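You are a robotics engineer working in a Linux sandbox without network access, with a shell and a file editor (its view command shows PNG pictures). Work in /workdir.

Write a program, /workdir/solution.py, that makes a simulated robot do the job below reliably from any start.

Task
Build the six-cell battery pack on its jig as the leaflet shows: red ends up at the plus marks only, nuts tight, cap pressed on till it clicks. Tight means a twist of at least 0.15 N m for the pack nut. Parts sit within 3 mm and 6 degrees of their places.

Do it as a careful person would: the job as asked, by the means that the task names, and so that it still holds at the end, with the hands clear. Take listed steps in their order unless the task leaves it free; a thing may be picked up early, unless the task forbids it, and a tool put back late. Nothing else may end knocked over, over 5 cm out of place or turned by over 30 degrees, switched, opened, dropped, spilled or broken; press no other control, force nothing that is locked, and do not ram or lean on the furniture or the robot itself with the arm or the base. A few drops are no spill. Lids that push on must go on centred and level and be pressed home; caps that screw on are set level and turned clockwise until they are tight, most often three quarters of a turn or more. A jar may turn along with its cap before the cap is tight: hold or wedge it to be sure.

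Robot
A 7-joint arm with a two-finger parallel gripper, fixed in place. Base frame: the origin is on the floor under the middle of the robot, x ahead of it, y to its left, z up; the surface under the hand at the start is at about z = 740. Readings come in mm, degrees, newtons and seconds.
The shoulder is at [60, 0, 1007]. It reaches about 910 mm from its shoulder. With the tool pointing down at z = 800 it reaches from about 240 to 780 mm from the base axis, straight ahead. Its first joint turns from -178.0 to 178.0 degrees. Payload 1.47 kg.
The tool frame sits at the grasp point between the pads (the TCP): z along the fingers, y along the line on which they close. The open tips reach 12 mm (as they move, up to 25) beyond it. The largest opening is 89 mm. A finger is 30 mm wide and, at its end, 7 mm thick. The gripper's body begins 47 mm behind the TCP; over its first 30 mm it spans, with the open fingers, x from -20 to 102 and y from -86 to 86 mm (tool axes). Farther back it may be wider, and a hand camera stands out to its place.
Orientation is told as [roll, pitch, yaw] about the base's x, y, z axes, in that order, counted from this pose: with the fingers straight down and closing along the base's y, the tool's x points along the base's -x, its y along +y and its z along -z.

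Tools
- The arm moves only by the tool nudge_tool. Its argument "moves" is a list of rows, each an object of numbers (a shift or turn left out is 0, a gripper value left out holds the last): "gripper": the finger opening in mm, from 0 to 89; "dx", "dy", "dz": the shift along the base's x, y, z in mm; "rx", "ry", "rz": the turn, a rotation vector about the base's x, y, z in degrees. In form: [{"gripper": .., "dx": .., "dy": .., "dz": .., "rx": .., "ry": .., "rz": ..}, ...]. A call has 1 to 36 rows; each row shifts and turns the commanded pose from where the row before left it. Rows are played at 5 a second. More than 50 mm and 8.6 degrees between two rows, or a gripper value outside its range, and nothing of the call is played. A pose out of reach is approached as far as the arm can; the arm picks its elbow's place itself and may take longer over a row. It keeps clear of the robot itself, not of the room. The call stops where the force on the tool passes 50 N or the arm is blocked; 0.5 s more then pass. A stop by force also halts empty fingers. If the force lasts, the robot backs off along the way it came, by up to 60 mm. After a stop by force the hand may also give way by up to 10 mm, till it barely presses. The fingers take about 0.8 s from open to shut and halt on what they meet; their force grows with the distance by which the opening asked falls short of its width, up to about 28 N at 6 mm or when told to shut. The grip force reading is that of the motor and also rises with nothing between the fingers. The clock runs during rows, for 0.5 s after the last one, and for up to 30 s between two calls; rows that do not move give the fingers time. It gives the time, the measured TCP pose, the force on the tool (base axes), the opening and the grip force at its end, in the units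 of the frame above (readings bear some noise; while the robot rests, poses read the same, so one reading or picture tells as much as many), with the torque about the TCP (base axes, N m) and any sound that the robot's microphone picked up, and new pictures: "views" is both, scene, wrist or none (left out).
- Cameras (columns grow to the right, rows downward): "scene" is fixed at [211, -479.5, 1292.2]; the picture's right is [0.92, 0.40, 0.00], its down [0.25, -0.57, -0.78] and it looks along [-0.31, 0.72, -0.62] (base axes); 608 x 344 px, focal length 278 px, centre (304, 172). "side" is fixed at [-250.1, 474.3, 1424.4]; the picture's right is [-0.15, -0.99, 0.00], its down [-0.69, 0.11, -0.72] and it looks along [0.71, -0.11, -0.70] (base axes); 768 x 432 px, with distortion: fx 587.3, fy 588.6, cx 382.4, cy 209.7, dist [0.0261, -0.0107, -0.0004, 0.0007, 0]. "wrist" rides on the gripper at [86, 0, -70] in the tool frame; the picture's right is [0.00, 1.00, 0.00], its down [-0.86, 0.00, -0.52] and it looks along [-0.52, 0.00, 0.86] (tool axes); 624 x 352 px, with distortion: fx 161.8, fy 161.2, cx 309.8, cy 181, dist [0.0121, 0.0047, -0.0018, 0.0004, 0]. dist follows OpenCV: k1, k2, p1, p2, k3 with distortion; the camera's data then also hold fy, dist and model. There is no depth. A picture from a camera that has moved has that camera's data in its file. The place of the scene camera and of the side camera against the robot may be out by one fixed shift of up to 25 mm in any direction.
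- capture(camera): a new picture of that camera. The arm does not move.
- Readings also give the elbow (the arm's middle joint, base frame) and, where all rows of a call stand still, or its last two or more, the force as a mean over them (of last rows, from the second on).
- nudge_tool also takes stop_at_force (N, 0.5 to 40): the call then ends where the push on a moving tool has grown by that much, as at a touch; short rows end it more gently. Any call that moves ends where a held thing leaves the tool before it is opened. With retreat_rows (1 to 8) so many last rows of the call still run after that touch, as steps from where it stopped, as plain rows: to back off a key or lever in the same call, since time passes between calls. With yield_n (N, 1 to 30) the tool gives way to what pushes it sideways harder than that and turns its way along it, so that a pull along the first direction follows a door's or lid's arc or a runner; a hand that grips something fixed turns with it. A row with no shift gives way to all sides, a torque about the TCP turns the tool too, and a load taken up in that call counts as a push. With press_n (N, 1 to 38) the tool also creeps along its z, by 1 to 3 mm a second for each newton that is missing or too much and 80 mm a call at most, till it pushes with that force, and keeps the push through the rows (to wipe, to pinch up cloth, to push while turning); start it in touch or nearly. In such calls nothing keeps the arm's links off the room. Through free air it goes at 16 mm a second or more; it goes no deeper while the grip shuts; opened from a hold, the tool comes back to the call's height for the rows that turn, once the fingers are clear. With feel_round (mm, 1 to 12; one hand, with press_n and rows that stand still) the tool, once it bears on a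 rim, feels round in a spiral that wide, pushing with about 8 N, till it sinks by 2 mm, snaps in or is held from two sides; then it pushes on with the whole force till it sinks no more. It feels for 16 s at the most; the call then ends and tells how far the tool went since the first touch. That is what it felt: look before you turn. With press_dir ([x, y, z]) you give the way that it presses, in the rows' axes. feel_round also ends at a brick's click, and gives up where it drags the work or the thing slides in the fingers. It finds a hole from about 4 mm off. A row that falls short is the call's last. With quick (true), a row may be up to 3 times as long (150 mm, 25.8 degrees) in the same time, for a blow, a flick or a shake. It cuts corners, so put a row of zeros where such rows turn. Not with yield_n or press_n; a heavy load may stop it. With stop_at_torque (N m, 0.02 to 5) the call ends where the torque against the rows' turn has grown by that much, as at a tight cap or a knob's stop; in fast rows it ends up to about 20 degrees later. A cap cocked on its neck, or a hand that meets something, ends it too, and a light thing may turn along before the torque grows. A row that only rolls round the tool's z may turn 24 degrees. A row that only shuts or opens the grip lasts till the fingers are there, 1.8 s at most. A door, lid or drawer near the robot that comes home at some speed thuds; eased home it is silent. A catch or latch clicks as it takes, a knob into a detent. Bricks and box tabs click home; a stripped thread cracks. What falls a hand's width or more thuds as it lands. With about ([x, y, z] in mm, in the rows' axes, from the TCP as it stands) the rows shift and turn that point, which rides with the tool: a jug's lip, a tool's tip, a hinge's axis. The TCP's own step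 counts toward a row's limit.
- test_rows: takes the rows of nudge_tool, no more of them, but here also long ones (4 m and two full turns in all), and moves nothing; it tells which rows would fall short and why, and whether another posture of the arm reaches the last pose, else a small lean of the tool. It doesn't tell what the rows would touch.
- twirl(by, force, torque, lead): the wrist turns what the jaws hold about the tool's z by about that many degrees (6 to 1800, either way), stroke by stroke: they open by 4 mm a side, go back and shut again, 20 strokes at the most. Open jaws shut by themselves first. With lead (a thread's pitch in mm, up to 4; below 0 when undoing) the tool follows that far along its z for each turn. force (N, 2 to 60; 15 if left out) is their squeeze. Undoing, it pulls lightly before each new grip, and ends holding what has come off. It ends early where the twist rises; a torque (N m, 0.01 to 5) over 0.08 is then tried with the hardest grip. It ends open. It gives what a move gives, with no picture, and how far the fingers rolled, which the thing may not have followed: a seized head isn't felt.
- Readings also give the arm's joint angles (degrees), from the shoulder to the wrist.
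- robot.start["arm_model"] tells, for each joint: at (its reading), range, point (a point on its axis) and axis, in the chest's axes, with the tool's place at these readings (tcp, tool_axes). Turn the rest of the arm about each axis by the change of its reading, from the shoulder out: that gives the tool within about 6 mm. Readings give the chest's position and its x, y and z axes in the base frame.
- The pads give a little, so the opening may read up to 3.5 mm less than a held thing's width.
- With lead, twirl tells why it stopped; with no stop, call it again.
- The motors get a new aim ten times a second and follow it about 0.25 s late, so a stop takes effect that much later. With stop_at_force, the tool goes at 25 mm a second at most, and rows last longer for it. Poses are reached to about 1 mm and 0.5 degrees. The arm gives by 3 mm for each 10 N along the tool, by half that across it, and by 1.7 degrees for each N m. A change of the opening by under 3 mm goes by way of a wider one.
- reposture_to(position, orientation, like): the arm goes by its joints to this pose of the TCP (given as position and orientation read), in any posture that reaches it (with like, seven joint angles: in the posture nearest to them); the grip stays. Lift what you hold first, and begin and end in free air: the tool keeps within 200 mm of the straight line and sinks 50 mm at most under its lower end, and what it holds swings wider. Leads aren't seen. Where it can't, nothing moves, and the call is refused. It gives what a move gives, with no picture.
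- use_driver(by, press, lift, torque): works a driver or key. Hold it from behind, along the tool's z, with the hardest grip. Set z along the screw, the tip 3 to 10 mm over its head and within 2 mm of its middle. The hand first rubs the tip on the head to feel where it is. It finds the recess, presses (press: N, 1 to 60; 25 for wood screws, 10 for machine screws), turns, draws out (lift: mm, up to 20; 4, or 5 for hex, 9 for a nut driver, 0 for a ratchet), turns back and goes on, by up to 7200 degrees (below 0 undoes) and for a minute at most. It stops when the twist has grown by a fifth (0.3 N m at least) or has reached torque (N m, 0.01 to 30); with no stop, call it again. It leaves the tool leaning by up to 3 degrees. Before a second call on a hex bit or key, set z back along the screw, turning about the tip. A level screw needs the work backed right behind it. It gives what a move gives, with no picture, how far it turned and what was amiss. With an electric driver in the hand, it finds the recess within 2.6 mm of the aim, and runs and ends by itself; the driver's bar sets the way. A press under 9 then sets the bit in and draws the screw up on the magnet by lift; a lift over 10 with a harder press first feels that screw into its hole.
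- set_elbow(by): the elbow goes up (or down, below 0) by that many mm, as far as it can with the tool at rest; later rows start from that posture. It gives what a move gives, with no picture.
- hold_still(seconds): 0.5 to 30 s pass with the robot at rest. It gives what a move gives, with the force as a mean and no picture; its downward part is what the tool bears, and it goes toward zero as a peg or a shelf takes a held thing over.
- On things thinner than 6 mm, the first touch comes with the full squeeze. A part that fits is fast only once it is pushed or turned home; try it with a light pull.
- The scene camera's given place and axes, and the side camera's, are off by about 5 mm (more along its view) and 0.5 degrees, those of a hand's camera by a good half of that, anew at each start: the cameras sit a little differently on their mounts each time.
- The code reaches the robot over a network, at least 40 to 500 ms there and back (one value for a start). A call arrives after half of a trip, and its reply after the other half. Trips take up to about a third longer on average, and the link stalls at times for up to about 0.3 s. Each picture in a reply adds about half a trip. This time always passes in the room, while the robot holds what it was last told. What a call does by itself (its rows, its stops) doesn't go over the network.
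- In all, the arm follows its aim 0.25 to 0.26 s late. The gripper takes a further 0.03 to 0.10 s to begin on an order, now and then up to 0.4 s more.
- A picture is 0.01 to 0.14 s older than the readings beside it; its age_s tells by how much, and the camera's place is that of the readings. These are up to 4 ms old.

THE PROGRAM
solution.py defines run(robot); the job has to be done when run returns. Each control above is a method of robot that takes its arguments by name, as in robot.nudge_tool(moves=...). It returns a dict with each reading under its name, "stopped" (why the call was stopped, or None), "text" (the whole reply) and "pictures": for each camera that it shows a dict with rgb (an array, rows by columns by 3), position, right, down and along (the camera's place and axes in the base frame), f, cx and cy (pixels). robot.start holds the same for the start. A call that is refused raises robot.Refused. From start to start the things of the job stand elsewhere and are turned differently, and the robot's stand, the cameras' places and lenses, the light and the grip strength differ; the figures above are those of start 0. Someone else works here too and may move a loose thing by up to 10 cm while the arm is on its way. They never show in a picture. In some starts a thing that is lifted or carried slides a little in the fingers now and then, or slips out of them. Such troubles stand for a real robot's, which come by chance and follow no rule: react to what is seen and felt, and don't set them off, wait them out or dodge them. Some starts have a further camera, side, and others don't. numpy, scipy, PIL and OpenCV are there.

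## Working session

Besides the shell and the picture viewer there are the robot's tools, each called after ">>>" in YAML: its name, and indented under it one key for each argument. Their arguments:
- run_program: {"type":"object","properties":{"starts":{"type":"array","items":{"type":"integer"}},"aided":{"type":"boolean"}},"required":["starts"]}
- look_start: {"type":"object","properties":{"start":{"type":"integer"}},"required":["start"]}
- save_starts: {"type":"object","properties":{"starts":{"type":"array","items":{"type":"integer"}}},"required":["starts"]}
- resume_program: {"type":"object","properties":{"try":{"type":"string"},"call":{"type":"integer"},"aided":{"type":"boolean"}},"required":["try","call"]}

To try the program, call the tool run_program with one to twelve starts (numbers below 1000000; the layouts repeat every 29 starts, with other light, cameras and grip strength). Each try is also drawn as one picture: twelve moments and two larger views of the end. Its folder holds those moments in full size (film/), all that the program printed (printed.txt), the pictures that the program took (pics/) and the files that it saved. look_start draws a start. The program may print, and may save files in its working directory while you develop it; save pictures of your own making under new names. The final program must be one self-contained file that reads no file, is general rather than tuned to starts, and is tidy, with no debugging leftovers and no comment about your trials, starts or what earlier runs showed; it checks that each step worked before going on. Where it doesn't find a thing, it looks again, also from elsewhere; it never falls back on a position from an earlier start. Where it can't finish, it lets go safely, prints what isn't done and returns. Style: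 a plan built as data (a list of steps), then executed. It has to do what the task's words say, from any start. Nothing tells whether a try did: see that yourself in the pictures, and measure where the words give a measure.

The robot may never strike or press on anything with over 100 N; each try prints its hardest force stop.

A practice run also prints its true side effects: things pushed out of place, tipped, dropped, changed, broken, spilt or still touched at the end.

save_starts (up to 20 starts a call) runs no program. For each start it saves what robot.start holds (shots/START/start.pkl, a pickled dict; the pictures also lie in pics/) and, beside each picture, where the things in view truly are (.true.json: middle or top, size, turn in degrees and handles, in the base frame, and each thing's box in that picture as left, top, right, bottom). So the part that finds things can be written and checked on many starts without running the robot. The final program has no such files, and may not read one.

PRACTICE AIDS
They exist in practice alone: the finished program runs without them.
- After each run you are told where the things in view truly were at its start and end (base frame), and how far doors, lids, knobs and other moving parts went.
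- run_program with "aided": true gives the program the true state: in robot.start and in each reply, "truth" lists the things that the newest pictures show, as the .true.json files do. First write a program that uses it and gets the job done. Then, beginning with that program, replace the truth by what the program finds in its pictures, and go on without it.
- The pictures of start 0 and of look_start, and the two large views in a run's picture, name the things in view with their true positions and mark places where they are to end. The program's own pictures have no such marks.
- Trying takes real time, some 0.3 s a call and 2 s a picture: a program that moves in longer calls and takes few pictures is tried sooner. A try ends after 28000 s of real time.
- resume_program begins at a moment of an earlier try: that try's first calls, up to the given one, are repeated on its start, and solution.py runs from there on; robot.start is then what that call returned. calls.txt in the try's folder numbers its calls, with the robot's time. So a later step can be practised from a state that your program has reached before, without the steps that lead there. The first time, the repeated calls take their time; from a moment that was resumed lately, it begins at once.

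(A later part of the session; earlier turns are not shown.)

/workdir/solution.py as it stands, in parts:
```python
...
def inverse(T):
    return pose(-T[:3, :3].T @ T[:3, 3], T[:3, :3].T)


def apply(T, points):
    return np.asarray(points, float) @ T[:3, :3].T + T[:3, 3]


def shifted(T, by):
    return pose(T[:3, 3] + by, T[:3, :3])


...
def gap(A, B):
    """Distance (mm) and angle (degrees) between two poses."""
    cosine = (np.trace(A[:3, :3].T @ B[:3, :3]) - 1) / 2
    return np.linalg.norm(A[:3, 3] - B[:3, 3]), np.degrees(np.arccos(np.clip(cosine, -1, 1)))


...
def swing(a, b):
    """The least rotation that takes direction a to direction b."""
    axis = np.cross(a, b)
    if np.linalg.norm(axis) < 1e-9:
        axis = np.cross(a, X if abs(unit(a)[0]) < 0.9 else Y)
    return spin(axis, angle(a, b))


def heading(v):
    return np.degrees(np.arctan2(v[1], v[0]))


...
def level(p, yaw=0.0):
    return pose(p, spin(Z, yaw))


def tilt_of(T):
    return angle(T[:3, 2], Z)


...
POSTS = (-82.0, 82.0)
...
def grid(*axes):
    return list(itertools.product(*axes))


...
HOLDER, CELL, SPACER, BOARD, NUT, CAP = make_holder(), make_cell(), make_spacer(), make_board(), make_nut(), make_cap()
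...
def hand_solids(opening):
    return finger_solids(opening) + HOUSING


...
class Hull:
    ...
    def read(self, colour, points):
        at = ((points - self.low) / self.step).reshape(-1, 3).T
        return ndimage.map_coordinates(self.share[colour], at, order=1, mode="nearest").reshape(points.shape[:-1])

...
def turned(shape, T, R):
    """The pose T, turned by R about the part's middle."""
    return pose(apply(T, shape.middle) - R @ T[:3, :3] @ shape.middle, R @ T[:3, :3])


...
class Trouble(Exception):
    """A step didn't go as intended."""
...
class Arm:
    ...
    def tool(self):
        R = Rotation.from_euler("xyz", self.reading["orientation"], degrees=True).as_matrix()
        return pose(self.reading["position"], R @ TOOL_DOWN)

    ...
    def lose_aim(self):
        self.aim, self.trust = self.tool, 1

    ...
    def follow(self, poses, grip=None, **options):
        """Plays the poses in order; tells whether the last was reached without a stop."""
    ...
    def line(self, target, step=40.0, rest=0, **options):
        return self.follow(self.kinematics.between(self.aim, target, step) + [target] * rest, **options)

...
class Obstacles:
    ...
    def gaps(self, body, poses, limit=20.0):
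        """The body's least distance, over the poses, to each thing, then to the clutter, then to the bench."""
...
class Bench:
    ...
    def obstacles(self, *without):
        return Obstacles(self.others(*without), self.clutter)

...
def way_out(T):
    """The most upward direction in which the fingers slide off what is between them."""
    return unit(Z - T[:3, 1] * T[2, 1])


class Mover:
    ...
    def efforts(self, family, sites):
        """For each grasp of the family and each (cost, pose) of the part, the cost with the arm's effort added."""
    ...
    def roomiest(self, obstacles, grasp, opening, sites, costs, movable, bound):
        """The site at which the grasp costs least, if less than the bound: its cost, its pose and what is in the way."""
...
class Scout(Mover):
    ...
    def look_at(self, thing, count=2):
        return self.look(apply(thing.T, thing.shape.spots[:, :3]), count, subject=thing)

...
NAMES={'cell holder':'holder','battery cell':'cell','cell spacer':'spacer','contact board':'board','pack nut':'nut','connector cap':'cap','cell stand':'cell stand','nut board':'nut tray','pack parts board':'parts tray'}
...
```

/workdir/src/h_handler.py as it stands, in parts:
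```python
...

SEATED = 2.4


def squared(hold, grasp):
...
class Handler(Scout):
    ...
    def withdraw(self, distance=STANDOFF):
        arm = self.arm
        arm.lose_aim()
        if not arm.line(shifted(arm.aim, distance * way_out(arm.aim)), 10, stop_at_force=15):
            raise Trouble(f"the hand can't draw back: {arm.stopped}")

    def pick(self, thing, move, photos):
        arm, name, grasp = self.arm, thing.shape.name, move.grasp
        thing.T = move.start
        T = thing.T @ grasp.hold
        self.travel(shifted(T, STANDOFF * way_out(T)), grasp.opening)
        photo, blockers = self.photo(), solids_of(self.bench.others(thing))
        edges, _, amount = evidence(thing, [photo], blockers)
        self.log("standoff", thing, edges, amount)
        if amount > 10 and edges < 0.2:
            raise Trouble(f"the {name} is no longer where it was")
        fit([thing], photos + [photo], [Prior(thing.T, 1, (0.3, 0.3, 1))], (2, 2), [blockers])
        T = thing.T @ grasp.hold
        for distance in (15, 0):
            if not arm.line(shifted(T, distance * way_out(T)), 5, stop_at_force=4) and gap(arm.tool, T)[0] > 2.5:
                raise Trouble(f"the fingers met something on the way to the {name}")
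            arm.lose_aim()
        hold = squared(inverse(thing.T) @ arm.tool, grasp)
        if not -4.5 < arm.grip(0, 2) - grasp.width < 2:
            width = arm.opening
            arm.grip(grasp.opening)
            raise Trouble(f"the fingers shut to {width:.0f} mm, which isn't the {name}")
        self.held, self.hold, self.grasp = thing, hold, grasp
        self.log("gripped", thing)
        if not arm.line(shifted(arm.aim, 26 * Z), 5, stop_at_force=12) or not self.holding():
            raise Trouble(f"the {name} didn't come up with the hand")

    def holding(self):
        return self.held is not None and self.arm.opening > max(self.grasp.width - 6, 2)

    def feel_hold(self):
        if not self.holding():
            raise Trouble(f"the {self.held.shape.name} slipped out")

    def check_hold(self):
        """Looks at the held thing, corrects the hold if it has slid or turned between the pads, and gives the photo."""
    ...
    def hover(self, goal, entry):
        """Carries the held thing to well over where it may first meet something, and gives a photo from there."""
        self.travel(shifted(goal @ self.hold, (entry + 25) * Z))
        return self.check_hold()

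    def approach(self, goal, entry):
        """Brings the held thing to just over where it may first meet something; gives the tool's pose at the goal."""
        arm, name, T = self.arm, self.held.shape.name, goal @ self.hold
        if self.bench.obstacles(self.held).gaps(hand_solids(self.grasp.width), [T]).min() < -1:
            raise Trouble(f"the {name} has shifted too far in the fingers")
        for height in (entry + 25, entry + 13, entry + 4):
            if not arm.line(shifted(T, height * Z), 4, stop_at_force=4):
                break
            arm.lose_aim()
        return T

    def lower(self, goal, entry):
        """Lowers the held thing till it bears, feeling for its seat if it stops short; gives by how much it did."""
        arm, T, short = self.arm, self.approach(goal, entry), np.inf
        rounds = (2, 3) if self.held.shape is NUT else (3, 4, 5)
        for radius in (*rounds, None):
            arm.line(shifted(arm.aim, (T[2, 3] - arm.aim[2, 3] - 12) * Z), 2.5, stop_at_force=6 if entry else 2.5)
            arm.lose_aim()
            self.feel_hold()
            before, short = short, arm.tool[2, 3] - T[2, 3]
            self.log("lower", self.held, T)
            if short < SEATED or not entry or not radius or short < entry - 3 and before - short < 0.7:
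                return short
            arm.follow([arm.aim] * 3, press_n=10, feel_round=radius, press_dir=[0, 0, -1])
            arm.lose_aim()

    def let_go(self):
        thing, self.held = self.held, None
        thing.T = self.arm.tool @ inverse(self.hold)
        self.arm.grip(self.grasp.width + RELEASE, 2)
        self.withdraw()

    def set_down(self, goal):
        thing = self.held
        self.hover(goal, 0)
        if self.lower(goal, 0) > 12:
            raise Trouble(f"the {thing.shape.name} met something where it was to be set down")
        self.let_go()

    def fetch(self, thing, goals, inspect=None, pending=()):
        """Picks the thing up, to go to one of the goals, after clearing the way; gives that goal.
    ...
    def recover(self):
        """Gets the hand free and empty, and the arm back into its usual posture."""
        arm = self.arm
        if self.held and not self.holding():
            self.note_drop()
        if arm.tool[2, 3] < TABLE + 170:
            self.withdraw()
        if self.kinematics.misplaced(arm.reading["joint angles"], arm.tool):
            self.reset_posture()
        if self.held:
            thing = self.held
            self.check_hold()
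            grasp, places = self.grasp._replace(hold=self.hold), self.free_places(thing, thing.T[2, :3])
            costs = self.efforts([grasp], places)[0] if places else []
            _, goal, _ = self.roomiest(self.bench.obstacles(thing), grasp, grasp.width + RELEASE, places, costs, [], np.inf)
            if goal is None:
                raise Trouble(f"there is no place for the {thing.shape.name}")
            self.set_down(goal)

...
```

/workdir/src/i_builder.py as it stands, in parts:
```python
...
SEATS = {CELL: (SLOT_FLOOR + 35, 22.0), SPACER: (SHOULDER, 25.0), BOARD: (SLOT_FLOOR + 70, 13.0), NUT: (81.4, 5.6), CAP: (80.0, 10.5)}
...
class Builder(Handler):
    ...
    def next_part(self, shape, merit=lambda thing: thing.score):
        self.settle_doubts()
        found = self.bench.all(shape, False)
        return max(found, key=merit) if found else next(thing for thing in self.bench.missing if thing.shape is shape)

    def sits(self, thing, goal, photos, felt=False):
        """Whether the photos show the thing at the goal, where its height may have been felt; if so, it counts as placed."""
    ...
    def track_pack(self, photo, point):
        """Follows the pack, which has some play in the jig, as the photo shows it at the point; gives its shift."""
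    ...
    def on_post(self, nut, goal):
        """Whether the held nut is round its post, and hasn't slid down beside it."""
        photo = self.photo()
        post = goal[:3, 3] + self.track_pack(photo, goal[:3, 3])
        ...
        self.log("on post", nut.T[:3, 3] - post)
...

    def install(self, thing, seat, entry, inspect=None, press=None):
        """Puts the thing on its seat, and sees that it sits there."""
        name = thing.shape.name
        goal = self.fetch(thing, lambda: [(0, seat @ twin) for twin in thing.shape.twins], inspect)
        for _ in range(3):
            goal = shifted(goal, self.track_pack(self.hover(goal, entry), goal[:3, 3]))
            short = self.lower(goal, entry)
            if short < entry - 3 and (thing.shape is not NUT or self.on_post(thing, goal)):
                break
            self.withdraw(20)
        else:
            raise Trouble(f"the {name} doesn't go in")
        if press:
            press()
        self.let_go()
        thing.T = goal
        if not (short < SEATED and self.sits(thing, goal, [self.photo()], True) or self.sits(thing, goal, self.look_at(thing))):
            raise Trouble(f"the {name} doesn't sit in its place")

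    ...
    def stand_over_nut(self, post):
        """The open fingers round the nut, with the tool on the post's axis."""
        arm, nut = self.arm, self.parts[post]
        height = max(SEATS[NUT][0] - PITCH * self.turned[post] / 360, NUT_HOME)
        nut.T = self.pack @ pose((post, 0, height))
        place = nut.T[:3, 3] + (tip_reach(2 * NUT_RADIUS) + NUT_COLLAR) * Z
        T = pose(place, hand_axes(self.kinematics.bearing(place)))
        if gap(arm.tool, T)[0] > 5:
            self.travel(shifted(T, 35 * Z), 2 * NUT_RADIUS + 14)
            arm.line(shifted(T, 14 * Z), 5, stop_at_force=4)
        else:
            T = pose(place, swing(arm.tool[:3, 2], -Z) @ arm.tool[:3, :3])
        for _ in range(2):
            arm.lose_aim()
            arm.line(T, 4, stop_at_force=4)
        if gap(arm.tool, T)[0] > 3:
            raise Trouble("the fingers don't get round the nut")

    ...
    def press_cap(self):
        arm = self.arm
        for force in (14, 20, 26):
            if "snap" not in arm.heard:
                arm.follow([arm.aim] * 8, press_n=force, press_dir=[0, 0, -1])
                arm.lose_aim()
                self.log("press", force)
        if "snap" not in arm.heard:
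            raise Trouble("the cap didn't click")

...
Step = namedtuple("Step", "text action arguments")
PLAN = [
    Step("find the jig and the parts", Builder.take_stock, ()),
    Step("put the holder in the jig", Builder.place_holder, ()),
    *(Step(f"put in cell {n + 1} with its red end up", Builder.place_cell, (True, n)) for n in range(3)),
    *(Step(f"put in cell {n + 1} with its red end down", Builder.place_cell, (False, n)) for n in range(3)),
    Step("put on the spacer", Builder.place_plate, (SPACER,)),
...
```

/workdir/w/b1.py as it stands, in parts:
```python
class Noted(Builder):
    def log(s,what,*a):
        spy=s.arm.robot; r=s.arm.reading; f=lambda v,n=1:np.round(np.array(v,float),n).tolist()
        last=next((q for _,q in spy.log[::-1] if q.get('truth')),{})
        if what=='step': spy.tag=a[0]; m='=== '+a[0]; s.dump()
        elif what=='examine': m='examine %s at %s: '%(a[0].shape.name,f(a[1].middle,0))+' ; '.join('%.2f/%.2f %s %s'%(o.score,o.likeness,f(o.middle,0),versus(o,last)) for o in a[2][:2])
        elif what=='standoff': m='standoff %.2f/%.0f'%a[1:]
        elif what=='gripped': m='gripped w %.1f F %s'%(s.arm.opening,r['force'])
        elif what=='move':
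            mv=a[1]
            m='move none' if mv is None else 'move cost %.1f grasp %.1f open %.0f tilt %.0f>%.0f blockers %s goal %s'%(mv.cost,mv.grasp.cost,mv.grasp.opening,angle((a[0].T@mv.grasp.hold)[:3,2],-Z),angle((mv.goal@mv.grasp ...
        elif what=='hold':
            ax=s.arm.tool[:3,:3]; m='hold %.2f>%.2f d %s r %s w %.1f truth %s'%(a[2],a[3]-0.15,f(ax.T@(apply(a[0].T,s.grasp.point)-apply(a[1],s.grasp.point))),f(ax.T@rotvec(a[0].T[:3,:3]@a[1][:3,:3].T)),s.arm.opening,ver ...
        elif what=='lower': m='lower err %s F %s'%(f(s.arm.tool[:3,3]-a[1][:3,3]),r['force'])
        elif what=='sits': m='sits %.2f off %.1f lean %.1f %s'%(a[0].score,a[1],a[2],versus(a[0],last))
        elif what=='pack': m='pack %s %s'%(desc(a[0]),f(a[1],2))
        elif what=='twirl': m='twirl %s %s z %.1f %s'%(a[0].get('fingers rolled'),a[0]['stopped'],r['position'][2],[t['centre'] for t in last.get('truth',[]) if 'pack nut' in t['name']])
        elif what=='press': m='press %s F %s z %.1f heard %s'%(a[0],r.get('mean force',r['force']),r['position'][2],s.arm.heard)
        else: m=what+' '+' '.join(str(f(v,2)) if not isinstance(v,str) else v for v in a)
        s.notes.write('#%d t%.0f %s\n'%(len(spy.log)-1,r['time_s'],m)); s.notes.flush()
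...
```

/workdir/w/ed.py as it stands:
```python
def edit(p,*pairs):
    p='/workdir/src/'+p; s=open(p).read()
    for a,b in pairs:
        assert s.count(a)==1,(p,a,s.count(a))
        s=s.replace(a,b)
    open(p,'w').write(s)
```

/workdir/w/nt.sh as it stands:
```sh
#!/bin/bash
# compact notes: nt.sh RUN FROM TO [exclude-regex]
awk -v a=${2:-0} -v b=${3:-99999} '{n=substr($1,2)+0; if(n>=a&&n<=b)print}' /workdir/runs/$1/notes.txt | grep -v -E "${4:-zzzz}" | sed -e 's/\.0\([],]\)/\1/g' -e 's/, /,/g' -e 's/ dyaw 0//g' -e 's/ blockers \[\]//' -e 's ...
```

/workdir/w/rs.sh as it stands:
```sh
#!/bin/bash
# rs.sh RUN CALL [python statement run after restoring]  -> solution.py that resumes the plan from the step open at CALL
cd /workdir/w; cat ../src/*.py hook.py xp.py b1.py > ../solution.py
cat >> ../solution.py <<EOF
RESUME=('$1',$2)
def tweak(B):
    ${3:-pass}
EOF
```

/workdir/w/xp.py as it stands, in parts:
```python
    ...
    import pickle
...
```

```bash
cd /workdir/w; python3 - <<'E'
from ed import edit
edit('h_handler.py',('''        T = thing.T @ grasp.hold
        for distance in (15, 0):
            if not arm.line(shifted(T, distance * way_out(T)), 5, stop_at_force=4) and gap(arm.tool, T)[0] > 2.5:
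                raise Trouble(f"the fingers met something on the way to the {name}")
            arm.lose_aim()
''','''        T = thing.T @ grasp.hold
        self.mishaps.append(T)
        for distance in (15, 0):
            if not arm.line(shifted(T, distance * way_out(T)), 5, stop_at_force=4) and gap(arm.tool, T)[0] > 2.5:
                raise Trouble(f"the fingers met something on the way to the {name}")
'''),
('''        self.log("gripped", thing)
        if not arm.line(shifted(arm.aim, 26 * Z), 5, stop_at_force=12) or not self.holding():
''','''        self.mishaps.pop()
        self.log("gripped", thing)
        # A plate that is cocked on the posts comes free only if it is levelled on the way up.
        lifted = turned(thing.shape, thing.T, swing(thing.T[:3, 2], Z)) if thing.shape.long and tilt_of(thing.T) < 10 else thing.T
        if not arm.line(shifted(lifted @ inverse(thing.T) @ arm.aim, 26 * Z), 5, stop_at_force=12) or not self.holding():
'''),
('''        """Brings the held thing to just over where it may first meet something; gives the tool's pose at the goal."""
        arm, name, T = self.arm, self.held.shape.name, goal @ self.hold
        if self.bench.obstacles(self.held).gaps(hand_solids(self.grasp.width), [T]).min() < -1:
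            raise Trouble(f"the {name} has shifted too far in the fingers")
        for height in (entry + 25, entry + 13, entry + 4):
            if not arm.line(shifted(T, height * Z), 4, stop_at_force=4):
                break
            arm.lose_aim()
        return T

    def lower(self, goal, entry):
        """Lowers the held thing till it bears, feeling for its seat if it stops short; gives by how much it did."""
        arm, T, short = self.arm, self.approach(goal, entry), np.inf
        rounds = (2, 3) if self.held.shape is NUT else (3, 4, 5)
        for radius in (*rounds, None):
            arm.line(shifted(arm.aim, (T[2, 3] - arm.aim[2, 3] - 12) * Z), 2.5, stop_at_force=6 if entry else 2.5)
            arm.lose_aim()
            self.feel_hold()
            before, short = short, arm.tool[2, 3] - T[2, 3]
            self.log("lower", self.held, T)
            if short < SEATED or not entry or not radius or short < entry - 3 and before - short < 0.7:
                return short
            arm.follow([arm.aim] * 3, press_n=10, feel_round=radius, press_dir=[0, 0, -1])
            arm.lose_aim()
''','''        """Brings the held thing to just over where it may first meet something."""
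        arm, T = self.arm, goal @ self.hold
        if self.bench.obstacles(self.held).gaps(hand_solids(self.grasp.width), [T]).min() < -1:
            raise Trouble(f"the {self.held.shape.name} has shifted too far in the fingers")
        arm.lose_aim()
        for height in (entry + 25, entry + 13, entry + 4):
            if not arm.line(shifted(T, height * Z), 4, stop_at_force=4):
                break

    def sink(self, goal, force):
        """Lowers the held thing till it bears; gives how far over the goal it is then."""
        arm, height = self.arm, (goal @ self.hold)[2, 3]
        arm.line(shifted(arm.aim, (height - arm.aim[2, 3] - 12) * Z), 2.5, stop_at_force=force)
        self.feel_hold()
        self.log("lower", self.held, goal @ self.hold)
        return arm.tool[2, 3] - height

    def work_in(self, goal, radius):
        """Lowers the held thing, feeling round for as long as that gets it deeper; gives how far over the goal it ends."""
        before, short = np.inf, self.sink(goal, 6)
        while SEATED < short < before - 1.5:
            self.arm.follow([self.arm.aim] * 3, press_n=10, feel_round=radius, press_dir=[0, 0, -1])
            before, short = short, self.sink(goal, 6)
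        return short

    def thread(self, goal, entry):
        """Taps the held plate down, each time where the posts most likely still are, till both are in its holes."""
        arm, holes = self.arm, grid(POSTS, [0], [0])
        guesses = [goal @ level((x, y, 0), yaw) for x, y, yaw in np.random.default_rng(0).normal(0, (0.9, 0.9, 0.35), (300, 3))]
        posts, odds = np.array([apply(T, holes)[:, :2] for T in guesses]), np.ones(len(guesses))
        caught = np.linalg.norm(posts[:, None] - posts, axis=-1).max(-1) < CATCH
        for _ in range(10):
            T = guesses[np.argmax(caught @ odds)] @ self.hold
            arm.line(shifted(T, (entry + 4) * Z), 2.5, rest=3, stop_at_force=4)
            free = arm.reading
            through = arm.line(shifted(T, (entry - 5) * Z), 1.5, rest=3, stop_at_force=2.5)
            self.feel_hold()
            self.log("tap", self.held, goal @ self.hold, free, through)
            if through:
                return True
            tried = apply(arm.tool @ inverse(self.hold), holes)[:, :2]
            odds *= np.where(np.linalg.norm(posts - tried, axis=-1).max(-1) < CATCH, 0.2, 1)
        return False
'''),
('''        self.hover(goal, 0)
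        if self.lower(goal, 0) > 12:
''','''        self.hover(goal, 0)
        self.approach(goal, 0)
        if self.sink(goal, 2.5) > 12:
            self.mishaps.append(goal @ self.hold)
'''),
('SEATED = 2.4\n','SEATED = 2.4\nCATCH = 1.0\n'),
('''            costs = self.efforts([grasp], places)[0] if places else []
            _, goal, _ = self.roomiest(self.bench.obstacles(thing), grasp,''','''            obstacles = self.bench.obstacles(thing)
            costs = self.efforts(obstacles, [grasp], places)[0] if places else []
            _, goal, _ = self.roomiest(obstacles, grasp,'''))
edit('i_builder.py',('''        for _ in range(3):
            goal = shifted(goal, self.track_pack(self.hover(goal, entry), goal[:3, 3]))
            short = self.lower(goal, entry)
            if short < entry - 3 and (thing.shape is not NUT or self.on_post(thing, goal)):
                break
            self.withdraw(20)
        else:
''','''        for radius in (2, 2, 3, 3) if thing.shape is NUT else (3, 3, 4, 5):
            goal = shifted(goal, self.track_pack(self.hover(goal, entry), goal[:3, 3]))
            self.approach(goal, entry)
            if thing.shape not in (SPACER, BOARD) or self.thread(goal, entry):
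                short = self.work_in(goal, radius)
                if short < entry - 3 and (thing.shape is not NUT or self.on_post(thing, goal)):
                    break
            self.withdraw(20)
        else:
            self.mishaps.append(goal @ self.hold)
'''),
('''        for _ in range(2):
            arm.lose_aim()
            arm.line(T, 4, stop_at_force=4)
''','''        for _ in range(2):
            arm.line(T, 4, stop_at_force=4)
'''),
('''                arm.follow([arm.aim] * 8, press_n=force, press_dir=[0, 0, -1])
                arm.lose_aim()
''','''                arm.follow([arm.aim] * 8, press_n=force, press_dir=[0, 0, -1])
'''))
s=open('b1.py').read()
s=s.replace("        elif what=='sits'","""        elif what=='tap':
            F=lambda q:np.array(q.get('mean force',q['force'])); tt=[(t['centre'],t['tilt']) for t in last.get('truth',[]) if NAMES.get(t['name'])==a[0].shape.name]
            m='tap %s err %s dF %s dT %s %s'%(a[3],f(s.arm.tool[:3,3]-a[1][:3,3]),f(F(r)-F(a[2])),f(np.array(r['wrist_torque'])-a[2]['wrist_torque'],2),tt)
        elif what=='sits'""")
open('b1.py','w').write(s)
E
cat > x2.py <<'E'
def taps(B):
    def place_plate(self,shape):
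        thing,seat,entry=self.next_part(shape),self.seat(shape),SEATS[shape][1]
        goal=self.fetch(thing,lambda:[(0,seat@t) for t in shape.twins])
        goal=shifted(goal,self.track_pack(self.hover(goal,entry),goal[:3,3])); self.approach(goal,entry); arm=self.arm
        for x,y,yaw in [(0,0,0),(0,0,0),(1,0,0),(-1,0,0),(0,1,0),(0,-1,0),(2,0,0),(-2,0,0),(0,2,0),(0,-2,0),(0,1,.7),(0,1,-.7),(0,-1,.7),(0,-1,-.7),(0,1.5,1),(0,-1.5,1),(0,0,0)]:
            T=goal@level((x,y,0),yaw)@self.hold
            arm.line(shifted(T,(entry+4)*Z),2.5,rest=3,stop_at_force=4); free=arm.reading
            through=arm.line(shifted(T,(entry-5)*Z),1.5,rest=3,stop_at_force=2.5)
            self.log('at',(x,y,yaw),(inverse(goal)@arm.tool@inverse(self.hold))[:2,3],heading((inverse(goal)@arm.tool@inverse(self.hold))[:3,0]))
            self.log('tap',thing,goal@self.hold,free,through)
            arm.line(shifted(arm.aim,(T[2,3]+entry+4-arm.aim[2,3])*Z),2.5,stop_at_force=4)
        self.check_hold(); self.approach(goal,entry); self.thread(goal,entry); self.work_in(goal,3); self.let_go(); thing.T=goal; self.sits(thing,goal,self.look_at(thing))
    PLAN[:]=[Step('spacer',place_plate,(SPACER,)),Step('board',place_plate,(BOARD,)),PLAN[-1]]
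E
./rs.sh 026_start9 454 "taps(B)"; cat x2.py >> ../solution.py
```

```text
(no output)
```

>>> resume_program:
  try: "026_start9"
  call: 454
  aided: true

```text
start 9: the program ran to its end; ended at 1365 s after 175 calls; force stops 0; side effects: none; picture: runs/028_start9/film.png
truly, at the start (base frame, mm): cell holder middle [544.0, -29.0, 783.0], turned 80.0 degrees; battery cell middle [369.0, 159.0, 780.0], turned -101.0 degrees; battery cell middle [359.0, 108.0, 780.0], turned -101.0 degrees; battery cell middle [438.0, 255.0, 775.0], turned 85.0 degrees; battery cell middle [410.0, 98.0, 780.0], turned -101.0 degrees; battery cell middle [659.0, 155.0, 775.0], turned 75.0 degrees; battery cell middle [461.0, 88.0, 780.0], turned -101.0 degrees; cell spacer middle [303.0, -78.0, 760.0], turned -86.0 degrees; contact board middle [238.0, 54.0, 759.0], turned 100.0 degrees; pack nut middle [423.0, -284.0, 746.0], turned 34.0 degrees; pack nut middle [429.0, -197.0, 746.0], turned 86.0 degrees; connector cap middle [279.0, -280.0, 748.0], turned 179.0 degrees; yellow motor arm middle [345.0, -418.0, 770.0], turned -90.0 degrees; red motor arm middle [280.0, -418.0, 770.0], turned -90.0 degrees; nut board middle [400.0, -242.0, 747.0], turned -90.0 degrees; yellow propeller middle [420.0, -418.0, 750.0], turned -92.0 degrees
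truly, at the end (base frame, mm): cell holder middle [425.0, -59.0, 791.0], turned -90.0 degrees; battery cell middle [425.0, -120.0, 787.0], turned 141.0 degrees; battery cell middle [425.0, 1.0, 787.0], turned -43.0 degrees; battery cell middle [425.0, -95.0, 787.0], turned -6.0 degrees; battery cell middle [425.0, -71.0, 787.0], turned -135.0 degrees; battery cell middle [425.0, -47.0, 787.0], turned 50.0 degrees; battery cell middle [425.0, -23.0, 787.0], turned 152.0 degrees; cell spacer middle [425.0, -59.0, 815.0], turned -90.0 degrees; contact board middle [424.0, -59.0, 830.0], turned -90.0 degrees; pack nut middle [423.0, -284.0, 746.0], turned 34.0 degrees; pack nut middle [547.0, -201.0, 746.0], turned 150.0 degrees; connector cap middle [279.0, -280.0, 748.0], turned 179.0 degrees; pack parts board middle [274.0, -81.0, 747.0], turned -86.0 degrees; cell stand middle [416.0, 123.0, 750.0], turned -101.0 degrees; nut board middle [400.0, -242.0, 747.0], turned -90.0 degrees; battery pack leaflet middle [734.0, -97.0, 873.0], turned -85.0 degrees
The pack is built.
```

```bash
cd /workdir; w/nt.sh 028_start9 0 999 "standoff|gripped" | sed -e 's/^#[0-9]* t[0-9]* //' | awk '/^at /{a=$0;next}{print a,$0;a=""}' | cut -c1-170
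```

```text
 === spacer
 examine spacer at [310,-83,760]: 0.93/0.88 [310,-82,760] d[ 1.3 -0.4  0.5] dyaw -180 tilt 0/0
 move cost 6.2 grasp 1.5 open 48 tilt 0>0 goal [426,-60,810]
 hold 0.85>0.74 d [-0.4,-0.6,-0] r [-0.2,0.1,-0] w 29.8 truth d[ 1.  -0.7  0.5] dyaw 180 tilt 0/0
 track [0,0,0] 1.0
at [0,0,0] [-0.06,0.49] -0.32 tap False err [-0.5,0,24.9] dF [0.5,-0.3,-0.3] dT [0.01,0.05,0.04] [([425,-60,839],0)]
at [0,0,0] [-0.22,0.1] 0.18 tap True err [-0.2,-0.3,20.5] dF [0.1,-0,-0] dT [0.05,-0.04,0.01] [([425,-60,835],0)]
at [1,0,0] [0.58,0.1] 0.18 tap True err [-0.2,0.5,19.5] dF [-0.2,-0.1,-0.3] dT [-0.02,0.01,0.03] [([425,-59,834],0)]
at [-1,0,0] [-0.33,0.67] -0.12 tap False err [-0.6,-0.4,24.4] dF [-0.2,1.2,-0.1] dT [-0.01,-0.03,0] [([425,-60,839],0)]
at [0,1,0] [0.07,0.67] -0.12 tap True err [-0.6,0,20.5] dF [0.4,0.3,0.5] dT [0,-0.02,0.06] [([424,-60,835],0)]
at [0,-1,0] [0.19,-1.41] 0.18 tap False err [1.4,0.2,25.7] dF [0.5,-0.2,0.5] dT [0,0,-0.02] [([427,-59,840],0)]
at [2,0,0] [1.29,0.09] 0.18 tap False err [-0.1,1.3,25.5] dF [0.1,-0.9,-0] dT [0.01,0.02,-0.07] [([425,-58,840],0)]
at [-2,0,0] [-2.99,-0.35] -0.22 tap False err [0.2,-3.1,26.2] dF [-0.1,-0.2,0.6] dT [0.01,0.02,0.02] [([425,-62,840],1)]
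at [0,2,0] [0.23,2.76] 0.18 tap False err [-2.6,0.2,25.7] dF [-0.1,0.7,1.5] dT [-0.06,0.01,-0.04] [([422,-60,840],0)]
at [0,-2,0] [-0.21,-2.4] -0.12 tap False err [2.3,-0.2,25.7] dF [0.2,0.6,0.5] dT [-0.01,0.02,0.03] [([428,-60,840],0)]
at [0,1,0.7] [0.57,1.4] 0.38 tap False err [-1.5,0.5,25.3] dF [-0.3,0.5,0.1] dT [0.01,0,0.01] [([424,-59,839],1)]
at [0,1,-0.7] [0.28,0.63] -0.32 tap True err [-0.6,0.3,20.6] dF [1.2,-0.6,0.5] dT [0.03,-0.02,0.27] [([424,-59,835],0)]
at [0,-1,0.7] [-1.1,-0.83] 0.58 tap False err [0.9,-1.1,25.8] dF [0.3,-0.2,0.6] dT [-0.06,0.01,-0.03] [([426,-61,840],0)]
at [0,-1,-0.7] [0.4,-1.16] -0.42 tap False err [1.1,0.2,25] dF [0.4,-0.3,0.3] dT [0.03,-0.02,0] [([426,-59,839],1)]
at [0,1.5,1] [-0.96,0.97] 0.98 tap False err [-0.9,-1,25.6] dF [-0.2,-0.1,0.3] dT [0.02,-0.02,-0.02] [([424,-61,840],0)]
at [0,-1.5,1] [0.16,-1.53] 0.98 tap False err [1.6,0.2,25.5] dF [0.3,-0.6,1.1] dT [-0.03,0.01,0] [([427,-59,840],0)]
at [0,0,0] [0.29,0.73] -0.02 tap True err [-0.7,0.3,20.5] dF [0.8,0.4,0] dT [0.05,-0.03,-0.02] [([424,-59,835],0)]
 hold 0.83>0.72 d [0,-0.2,0.1] r [-0,-0.1,-0] w 29.8 truth d[ 1.1 -0.4  0.6] dyaw 180 tilt 0/0
 tap True err [-0.4,0.2,20.3] dF [0.2,0.2,-0.1] dT [0.04,0.01,0.01] [([424,-59,835],0)]
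 lower err [0.8,0.1,13.7] F [0.1,0.1,-0.2]
 lower err [-0.6,0.4,0.5] F [0.1,-0.8,0.7]
 sits 0.68 off 0.8 lean 1.1 d[0.7 0.  0.2] dyaw 180 tilt 1/0
 === board
 examine board at [239,54,759]: 0.71/1.41 [239,53,758] d[ 0.3 -0.2 -0.5] dyaw -0 tilt 6/6
 move cost 15.0 grasp 2.5 open 26 tilt 6>0 goal [426,-60,822]
 hold 0.81>0.71 d [0.2,-0.5,-0.1] r [-0,-0.2,-0.3] w 8.0 truth d[ 0.4 -0.2 -0.1] tilt 0/1
 track [0,0,0] 1.0
at [0,0,0] [0.25,0.52] -0.14 tap True err [0.6,-0.5,8.1] dF [-1.1,0.2,-0] dT [-0.03,0.05,0.07] [([426,-60,838],1)]
at [0,0,0] [-0.62,0.22] 0.06 tap False err [0.2,0.6,13.1] dF [-0.2,0.6,-0.2] dT [-0.02,-0.02,0.03] [([426,-59,843],0)]
at [1,0,0] [0.38,0.07] 0.06 tap False err [0.1,-0.4,12.6] dF [-0,1.8,-0.2] dT [0.04,0,-0.01] [([425,-60,843],0)]
at [-1,0,0] [-0.92,0.27] 0.16 tap False err [0.3,0.9,12.7] dF [0.1,-0.4,0.4] dT [-0.05,0.04,0.08] [([426,-59,843],1)]
at [0,1,0] [1.27,2.43] 0.06 tap False err [2.4,-1.3,13.5] dF [0.2,-0.5,0.4] dT [-0.02,0.01,0] [([427,-61,843],0)]
at [0,-1,0] [-0.56,-1.88] -0.44 tap False err [-1.9,0.6,13] dF [0.4,-1,0.4] dT [-0.04,0.02,-0.02] [([424,-59,843],0)]
at [2,0,0] [2.02,1.63] -0.04 tap False err [1.6,-2.1,13.7] dF [-0.2,-0.9,1.3] dT [0.04,-0.03,0] [([427,-62,844],0)]
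at [-2,0,0] [-2.52,-0.48] -0.04 tap False err [-0.5,2.5,13.4] dF [-1.3,-0.3,1.2] dT [-0.02,-0.02,0] [([425,-57,844],0)]
at [0,2,0] [-1.23,1.82] -0.04 tap False err [1.8,1.2,13.6] dF [-0.5,-0.6,0.6] dT [-0.02,-0.01,-0.01] [([427,-58,843],0)]
at [0,-2,0] [0.33,-0.51] 0.16 tap False err [-0.7,-0.3,12.9] dF [0.5,-0.4,-0.4] dT [0.03,0,0.02] [([424,-60,843],0)]
at [0,1,0.7] [0.01,1.37] 0.56 tap False err [1.4,-0.1,13.4] dF [-0.1,0.3,0.9] dT [0.02,0,-0.02] [([427,-60,843],0)]
at [0,1,-0.7] [0.18,0.64] -0.44 tap False err [0.5,-0.2,12.7] dF [0.2,1,1.9] dT [0.1,0,0.03] [([426,-60,843],0)]
at [0,-1,0.7] [-0.78,-0.73] 0.46 tap True err [-0.7,0.7,9.1] dF [0.8,-1.8,0.2] dT [-0.03,-0.05,-0.03] [([425,-59,839],1)]
at [0,-1,-0.7] [-0.81,-0.87] -0.54 tap True err [-1,0.8,7.5] dF [1,-0.6,0.1] dT [-0.07,-0.04,0.15] [([424,-59,838],0)]
at [0,1.5,1] [0.52,2.09] 1.06 tap False err [2,-0.5,13.6] dF [0.1,0.3,1.3] dT [-0.14,0.04,-0.06] [([427,-60,844],0)]
at [0,-1.5,1] [-0.24,-1.32] 1.06 tap False err [-1.4,0.1,13] dF [0.5,0,0.9] dT [0.05,-0.01,-0.04] [([424,-60,843],0)]
at [0,0,0] [0.82,-0.52] 0.06 tap True err [-0.6,-0.9,8.3] dF [-0.1,1.4,0.6] dT [-0.03,0.03,0.06] [([425,-61,838],0)]
 hold 0.81>0.74 d [0,0.1,-0.1] r [0,-0.1,0.3] w 8.0 truth d[ 0.9  0.4 -0.1] dyaw -0 tilt 0/0
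 tap False err [1,-0.3,15.2] dF [-0.8,-1.3,0.4] dT [-0.04,-0.01,0.02] [([427,-60,843],0)]
 tap False err [-0.1,0.3,14.7] dF [0.8,-0.5,0.2] dT [0,-0.03,0] [([425,-59,843],0)]
 tap True err [-0.5,0.3,8.2] dF [0.2,0.1,0.1] dT [-0.05,0,0] [([425,-59,837],0)]
 lower err [-0,0.6,3.1] F [-0.5,0.2,0.6]
 lower err [-1.3,0.7,1.8] F [0.1,0.5,0.3]
 sits 0.73 off 0.8 lean 0.5 d[ 1.2 -0.2  0.6] dyaw -0 tilt 1/0
 === take the hand clear
 !! The pack is built.
 cpu 9.48
```

```bash
cd /workdir; ls; ls w src runs 2>/dev/null | head -150; wc -l src/*.py; cat w/mk.sh w/rs.sh w/b1.py
```

```text
pics
runs
shots
solution.py
src
src_v1
start0
w
runs:
003_start2
004_start0
005_start0
006_start10
007_start0
008_start0
009_start0
010_start0
011_start0
012_start0
013_start0
014_start1
014_start13
014_start2
014_start26
014_start6
015_start19
015_start24
015_start5
016_start11
016_start12
016_start14
016_start17
016_start2
016_start26
016_start27
017_start0
017_start1
017_start10
017_start11
017_start12
017_start14
017_start3
017_start7
017_start8
017_start9
018_start14
018_start19
018_start5
018_start7
019_start14
019_start19
019_start5
020_start34
021_start0
022_start0
023_start14
023_start19
023_start26
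023_start5
024_start5
025_start14
025_start3
025_start34
025_start7
026_start1
026_start10
026_start11
026_start2
026_start4
026_start6
026_start8
026_start9
027_start9
028_start9

src:
a_geom.py
b_shapes.py
c_photo.py
c_search.py
d_arm.py
e_bench.py
f_mover.py
g_scout.py
h_handler.py
i_builder.py

w:
a.png
b.png
b1.py
c.png
cal0.py
cl.py
dev.py
dims.py
e1.py
e10.py
e11.py
e12.py
e13.py
e14.py
e15.py
e2.py
e3.py
e4.py
e5.py
e6.py
e7.py
e8.py
e9.py
ed.py
hook.py
lg.py
load.py
m1.py
m2.py
m3.py
m4.py
m5.py
m6.py
m7.py
m8.py
m9.py
mk.sh
nt.sh
o1.png
rs.sh
sheet.py
st1.py
t1.py
t10.py
t11.py
t12.py
t13.py
t14.py
t15.py
t16.py
t17.py
t18.py
t19.py
t2.py
t20.py
t21.py
t3.py
t4.py
t5.py
t6.py
t7.py
t8.py
t9.py
truth.py
view.py
x1.py
x2.py
xlib.py
xp.py
   176 src/a_geom.py
   394 src/b_shapes.py
   286 src/c_photo.py
   244 src/c_search.py
   203 src/d_arm.py
   101 src/e_bench.py
   166 src/f_mover.py
   211 src/g_scout.py
   233 src/h_handler.py
   277 src/i_builder.py
  2291 total
#!/bin/bash
cat /workdir/src/*.py /workdir/w/hook.py /workdir/w/xp.py /workdir/w/$1 > /workdir/solution.py
#!/bin/bash
# rs.sh RUN CALL [python statement run after restoring]  -> solution.py that resumes the plan from the step open at CALL
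cd /workdir/w; cat ../src/*.py hook.py xp.py b1.py > ../solution.py
cat >> ../solution.py <<EOF
RESUME=('$1',$2)
def tweak(B):
    ${3:-pass}
EOF
class Noted(Builder):
    def log(s,what,*a):
        spy=s.arm.robot; r=s.arm.reading; f=lambda v,n=1:np.round(np.array(v,float),n).tolist()
        last=next((q for _,q in spy.log[::-1] if q.get('truth')),{})
        if what=='step': spy.tag=a[0]; m='=== '+a[0]; s.dump()
        elif what=='examine': m='examine %s at %s: '%(a[0].shape.name,f(a[1].middle,0))+' ; '.join('%.2f/%.2f %s %s'%(o.score,o.likeness,f(o.middle,0),versus(o,last)) for o in a[2][:2])
        elif what=='standoff': m='standoff %.2f/%.0f'%a[1:]
        elif what=='gripped': m='gripped w %.1f F %s'%(s.arm.opening,r['force'])
        elif what=='move':
            mv=a[1]
            m='move none' if mv is None else 'move cost %.1f grasp %.1f open %.0f tilt %.0f>%.0f blockers %s goal %s'%(mv.cost,mv.grasp.cost,mv.grasp.opening,angle((a[0].T@mv.grasp.hold)[:3,2],-Z),angle((mv.goal@mv.grasp.hold)[:3,2],-Z),[b.shape.name for b in mv.blockers],f(mv.goal[:3,3],0))
        elif what=='hold':
            ax=s.arm.tool[:3,:3]; m='hold %.2f>%.2f d %s r %s w %.1f truth %s'%(a[2],a[3]-0.15,f(ax.T@(apply(a[0].T,s.grasp.point)-apply(a[1],s.grasp.point))),f(ax.T@rotvec(a[0].T[:3,:3]@a[1][:3,:3].T)),s.arm.opening,versus(a[0],last))
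        elif what=='lower': m='lower err %s F %s'%(f(s.arm.tool[:3,3]-a[1][:3,3]),r['force'])
        elif what=='tap':
            F=lambda q:np.array(q.get('mean force',q['force'])); tt=[(t['centre'],t['tilt']) for t in last.get('truth',[]) if NAMES.get(t['name'])==a[0].shape.name]
            m='tap %s err %s dF %s dT %s %s'%(a[3],f(s.arm.tool[:3,3]-a[1][:3,3]),f(F(r)-F(a[2])),f(np.array(r['wrist_torque'])-a[2]['wrist_torque'],2),tt)
        elif what=='sits': m='sits %.2f off %.1f lean %.1f %s'%(a[0].score,a[1],a[2],versus(a[0],last))
        elif what=='pack': m='pack %s %s'%(desc(a[0]),f(a[1],2))
        elif what=='twirl': m='twirl %s %s z %.1f %s'%(a[0].get('fingers rolled'),a[0]['stopped'],r['position'][2],[t['centre'] for t in last.get('truth',[]) if 'pack nut' in t['name']])
        elif what=='press': m='press %s F %s z %.1f heard %s'%(a[0],r.get('mean force',r['force']),r['position'][2],s.arm.heard)
        else: m=what+' '+' '.join(str(f(v,2)) if not isinstance(v,str) else v for v in a)
        s.notes.write('#%d t%.0f %s\n'%(len(spy.log)-1,r['time_s'],m)); s.notes.flush()
    def dump(s):
        b=s.bench; idx=lambda th:b.things.index(th)
        s.states[len(s.arm.robot.log)-1]=_pickle.dumps(dict(things=[(t.shape.name,t.T,t.score,t.placed,t.doubtful) for t in b.things],missing=[(t.shape.name,t.T) for t in b.missing],clutter=b.clutter,bare=(b.bare,b.corner,b.step),mount=s.arm.lens.mount,marks=s.marks,turned=s.turned,parts={k:idx(v) for k,v in s.parts.items() if v in b.things},step=s.arm.robot.tag))
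def experiment(spy):
    import builtins,time
    R=globals().get('RESUME')
    if R:
        first=_pickle.load(open('/workdir/runs/%s/log.pkl'%R[0],'rb'))[0][1]
        spy.start=dict(first,**{k:v for k,v in spy.start.items() if k!='pictures'})
    B=Noted(spy)
    if R:
        S=_pickle.load(open('/workdir/runs/%s/states.pkl'%R[0],'rb')); st=_pickle.loads(S[max(k for k in S if k<=R[1])])
        SH={s.name:s for s in (JIG,STAND,TRAY,PEGBOARD,HOLDER,CELL,SPACER,BOARD,NUT,CAP)}; b=B.bench
        for n,T,sc,pl,d in st['things']:
            t=Thing(SH[n],T); t.score,t.placed,t.doubtful=sc,pl,d; b.things.append(t)
        b.jig=b.things[0]; b.missing=[Thing(SH[n],T) for n,T in st['missing']]; b.clutter=st['clutter']; b.bare,b.corner,b.step=st['bare']
        B.arm.lens.mount=st['mount']; B.marks,B.turned=st['marks'],st['turned']; B.parts={k:b.things[i] for k,i in st['parts'].items()}
        del PLAN[:[p.text for p in PLAN].index(st['step'])]
        tweak(B)
    B.notes=open('notes.txt','w'); B.states={}
    def p(*a): builtins.print(*a); B.log('!!',*map(str,a))
    globals()['print']=p
    try: build(B)
    finally:
        _pickle.dump(B.states,open('states.pkl','wb')); B.log('cpu',time.process_time())
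```

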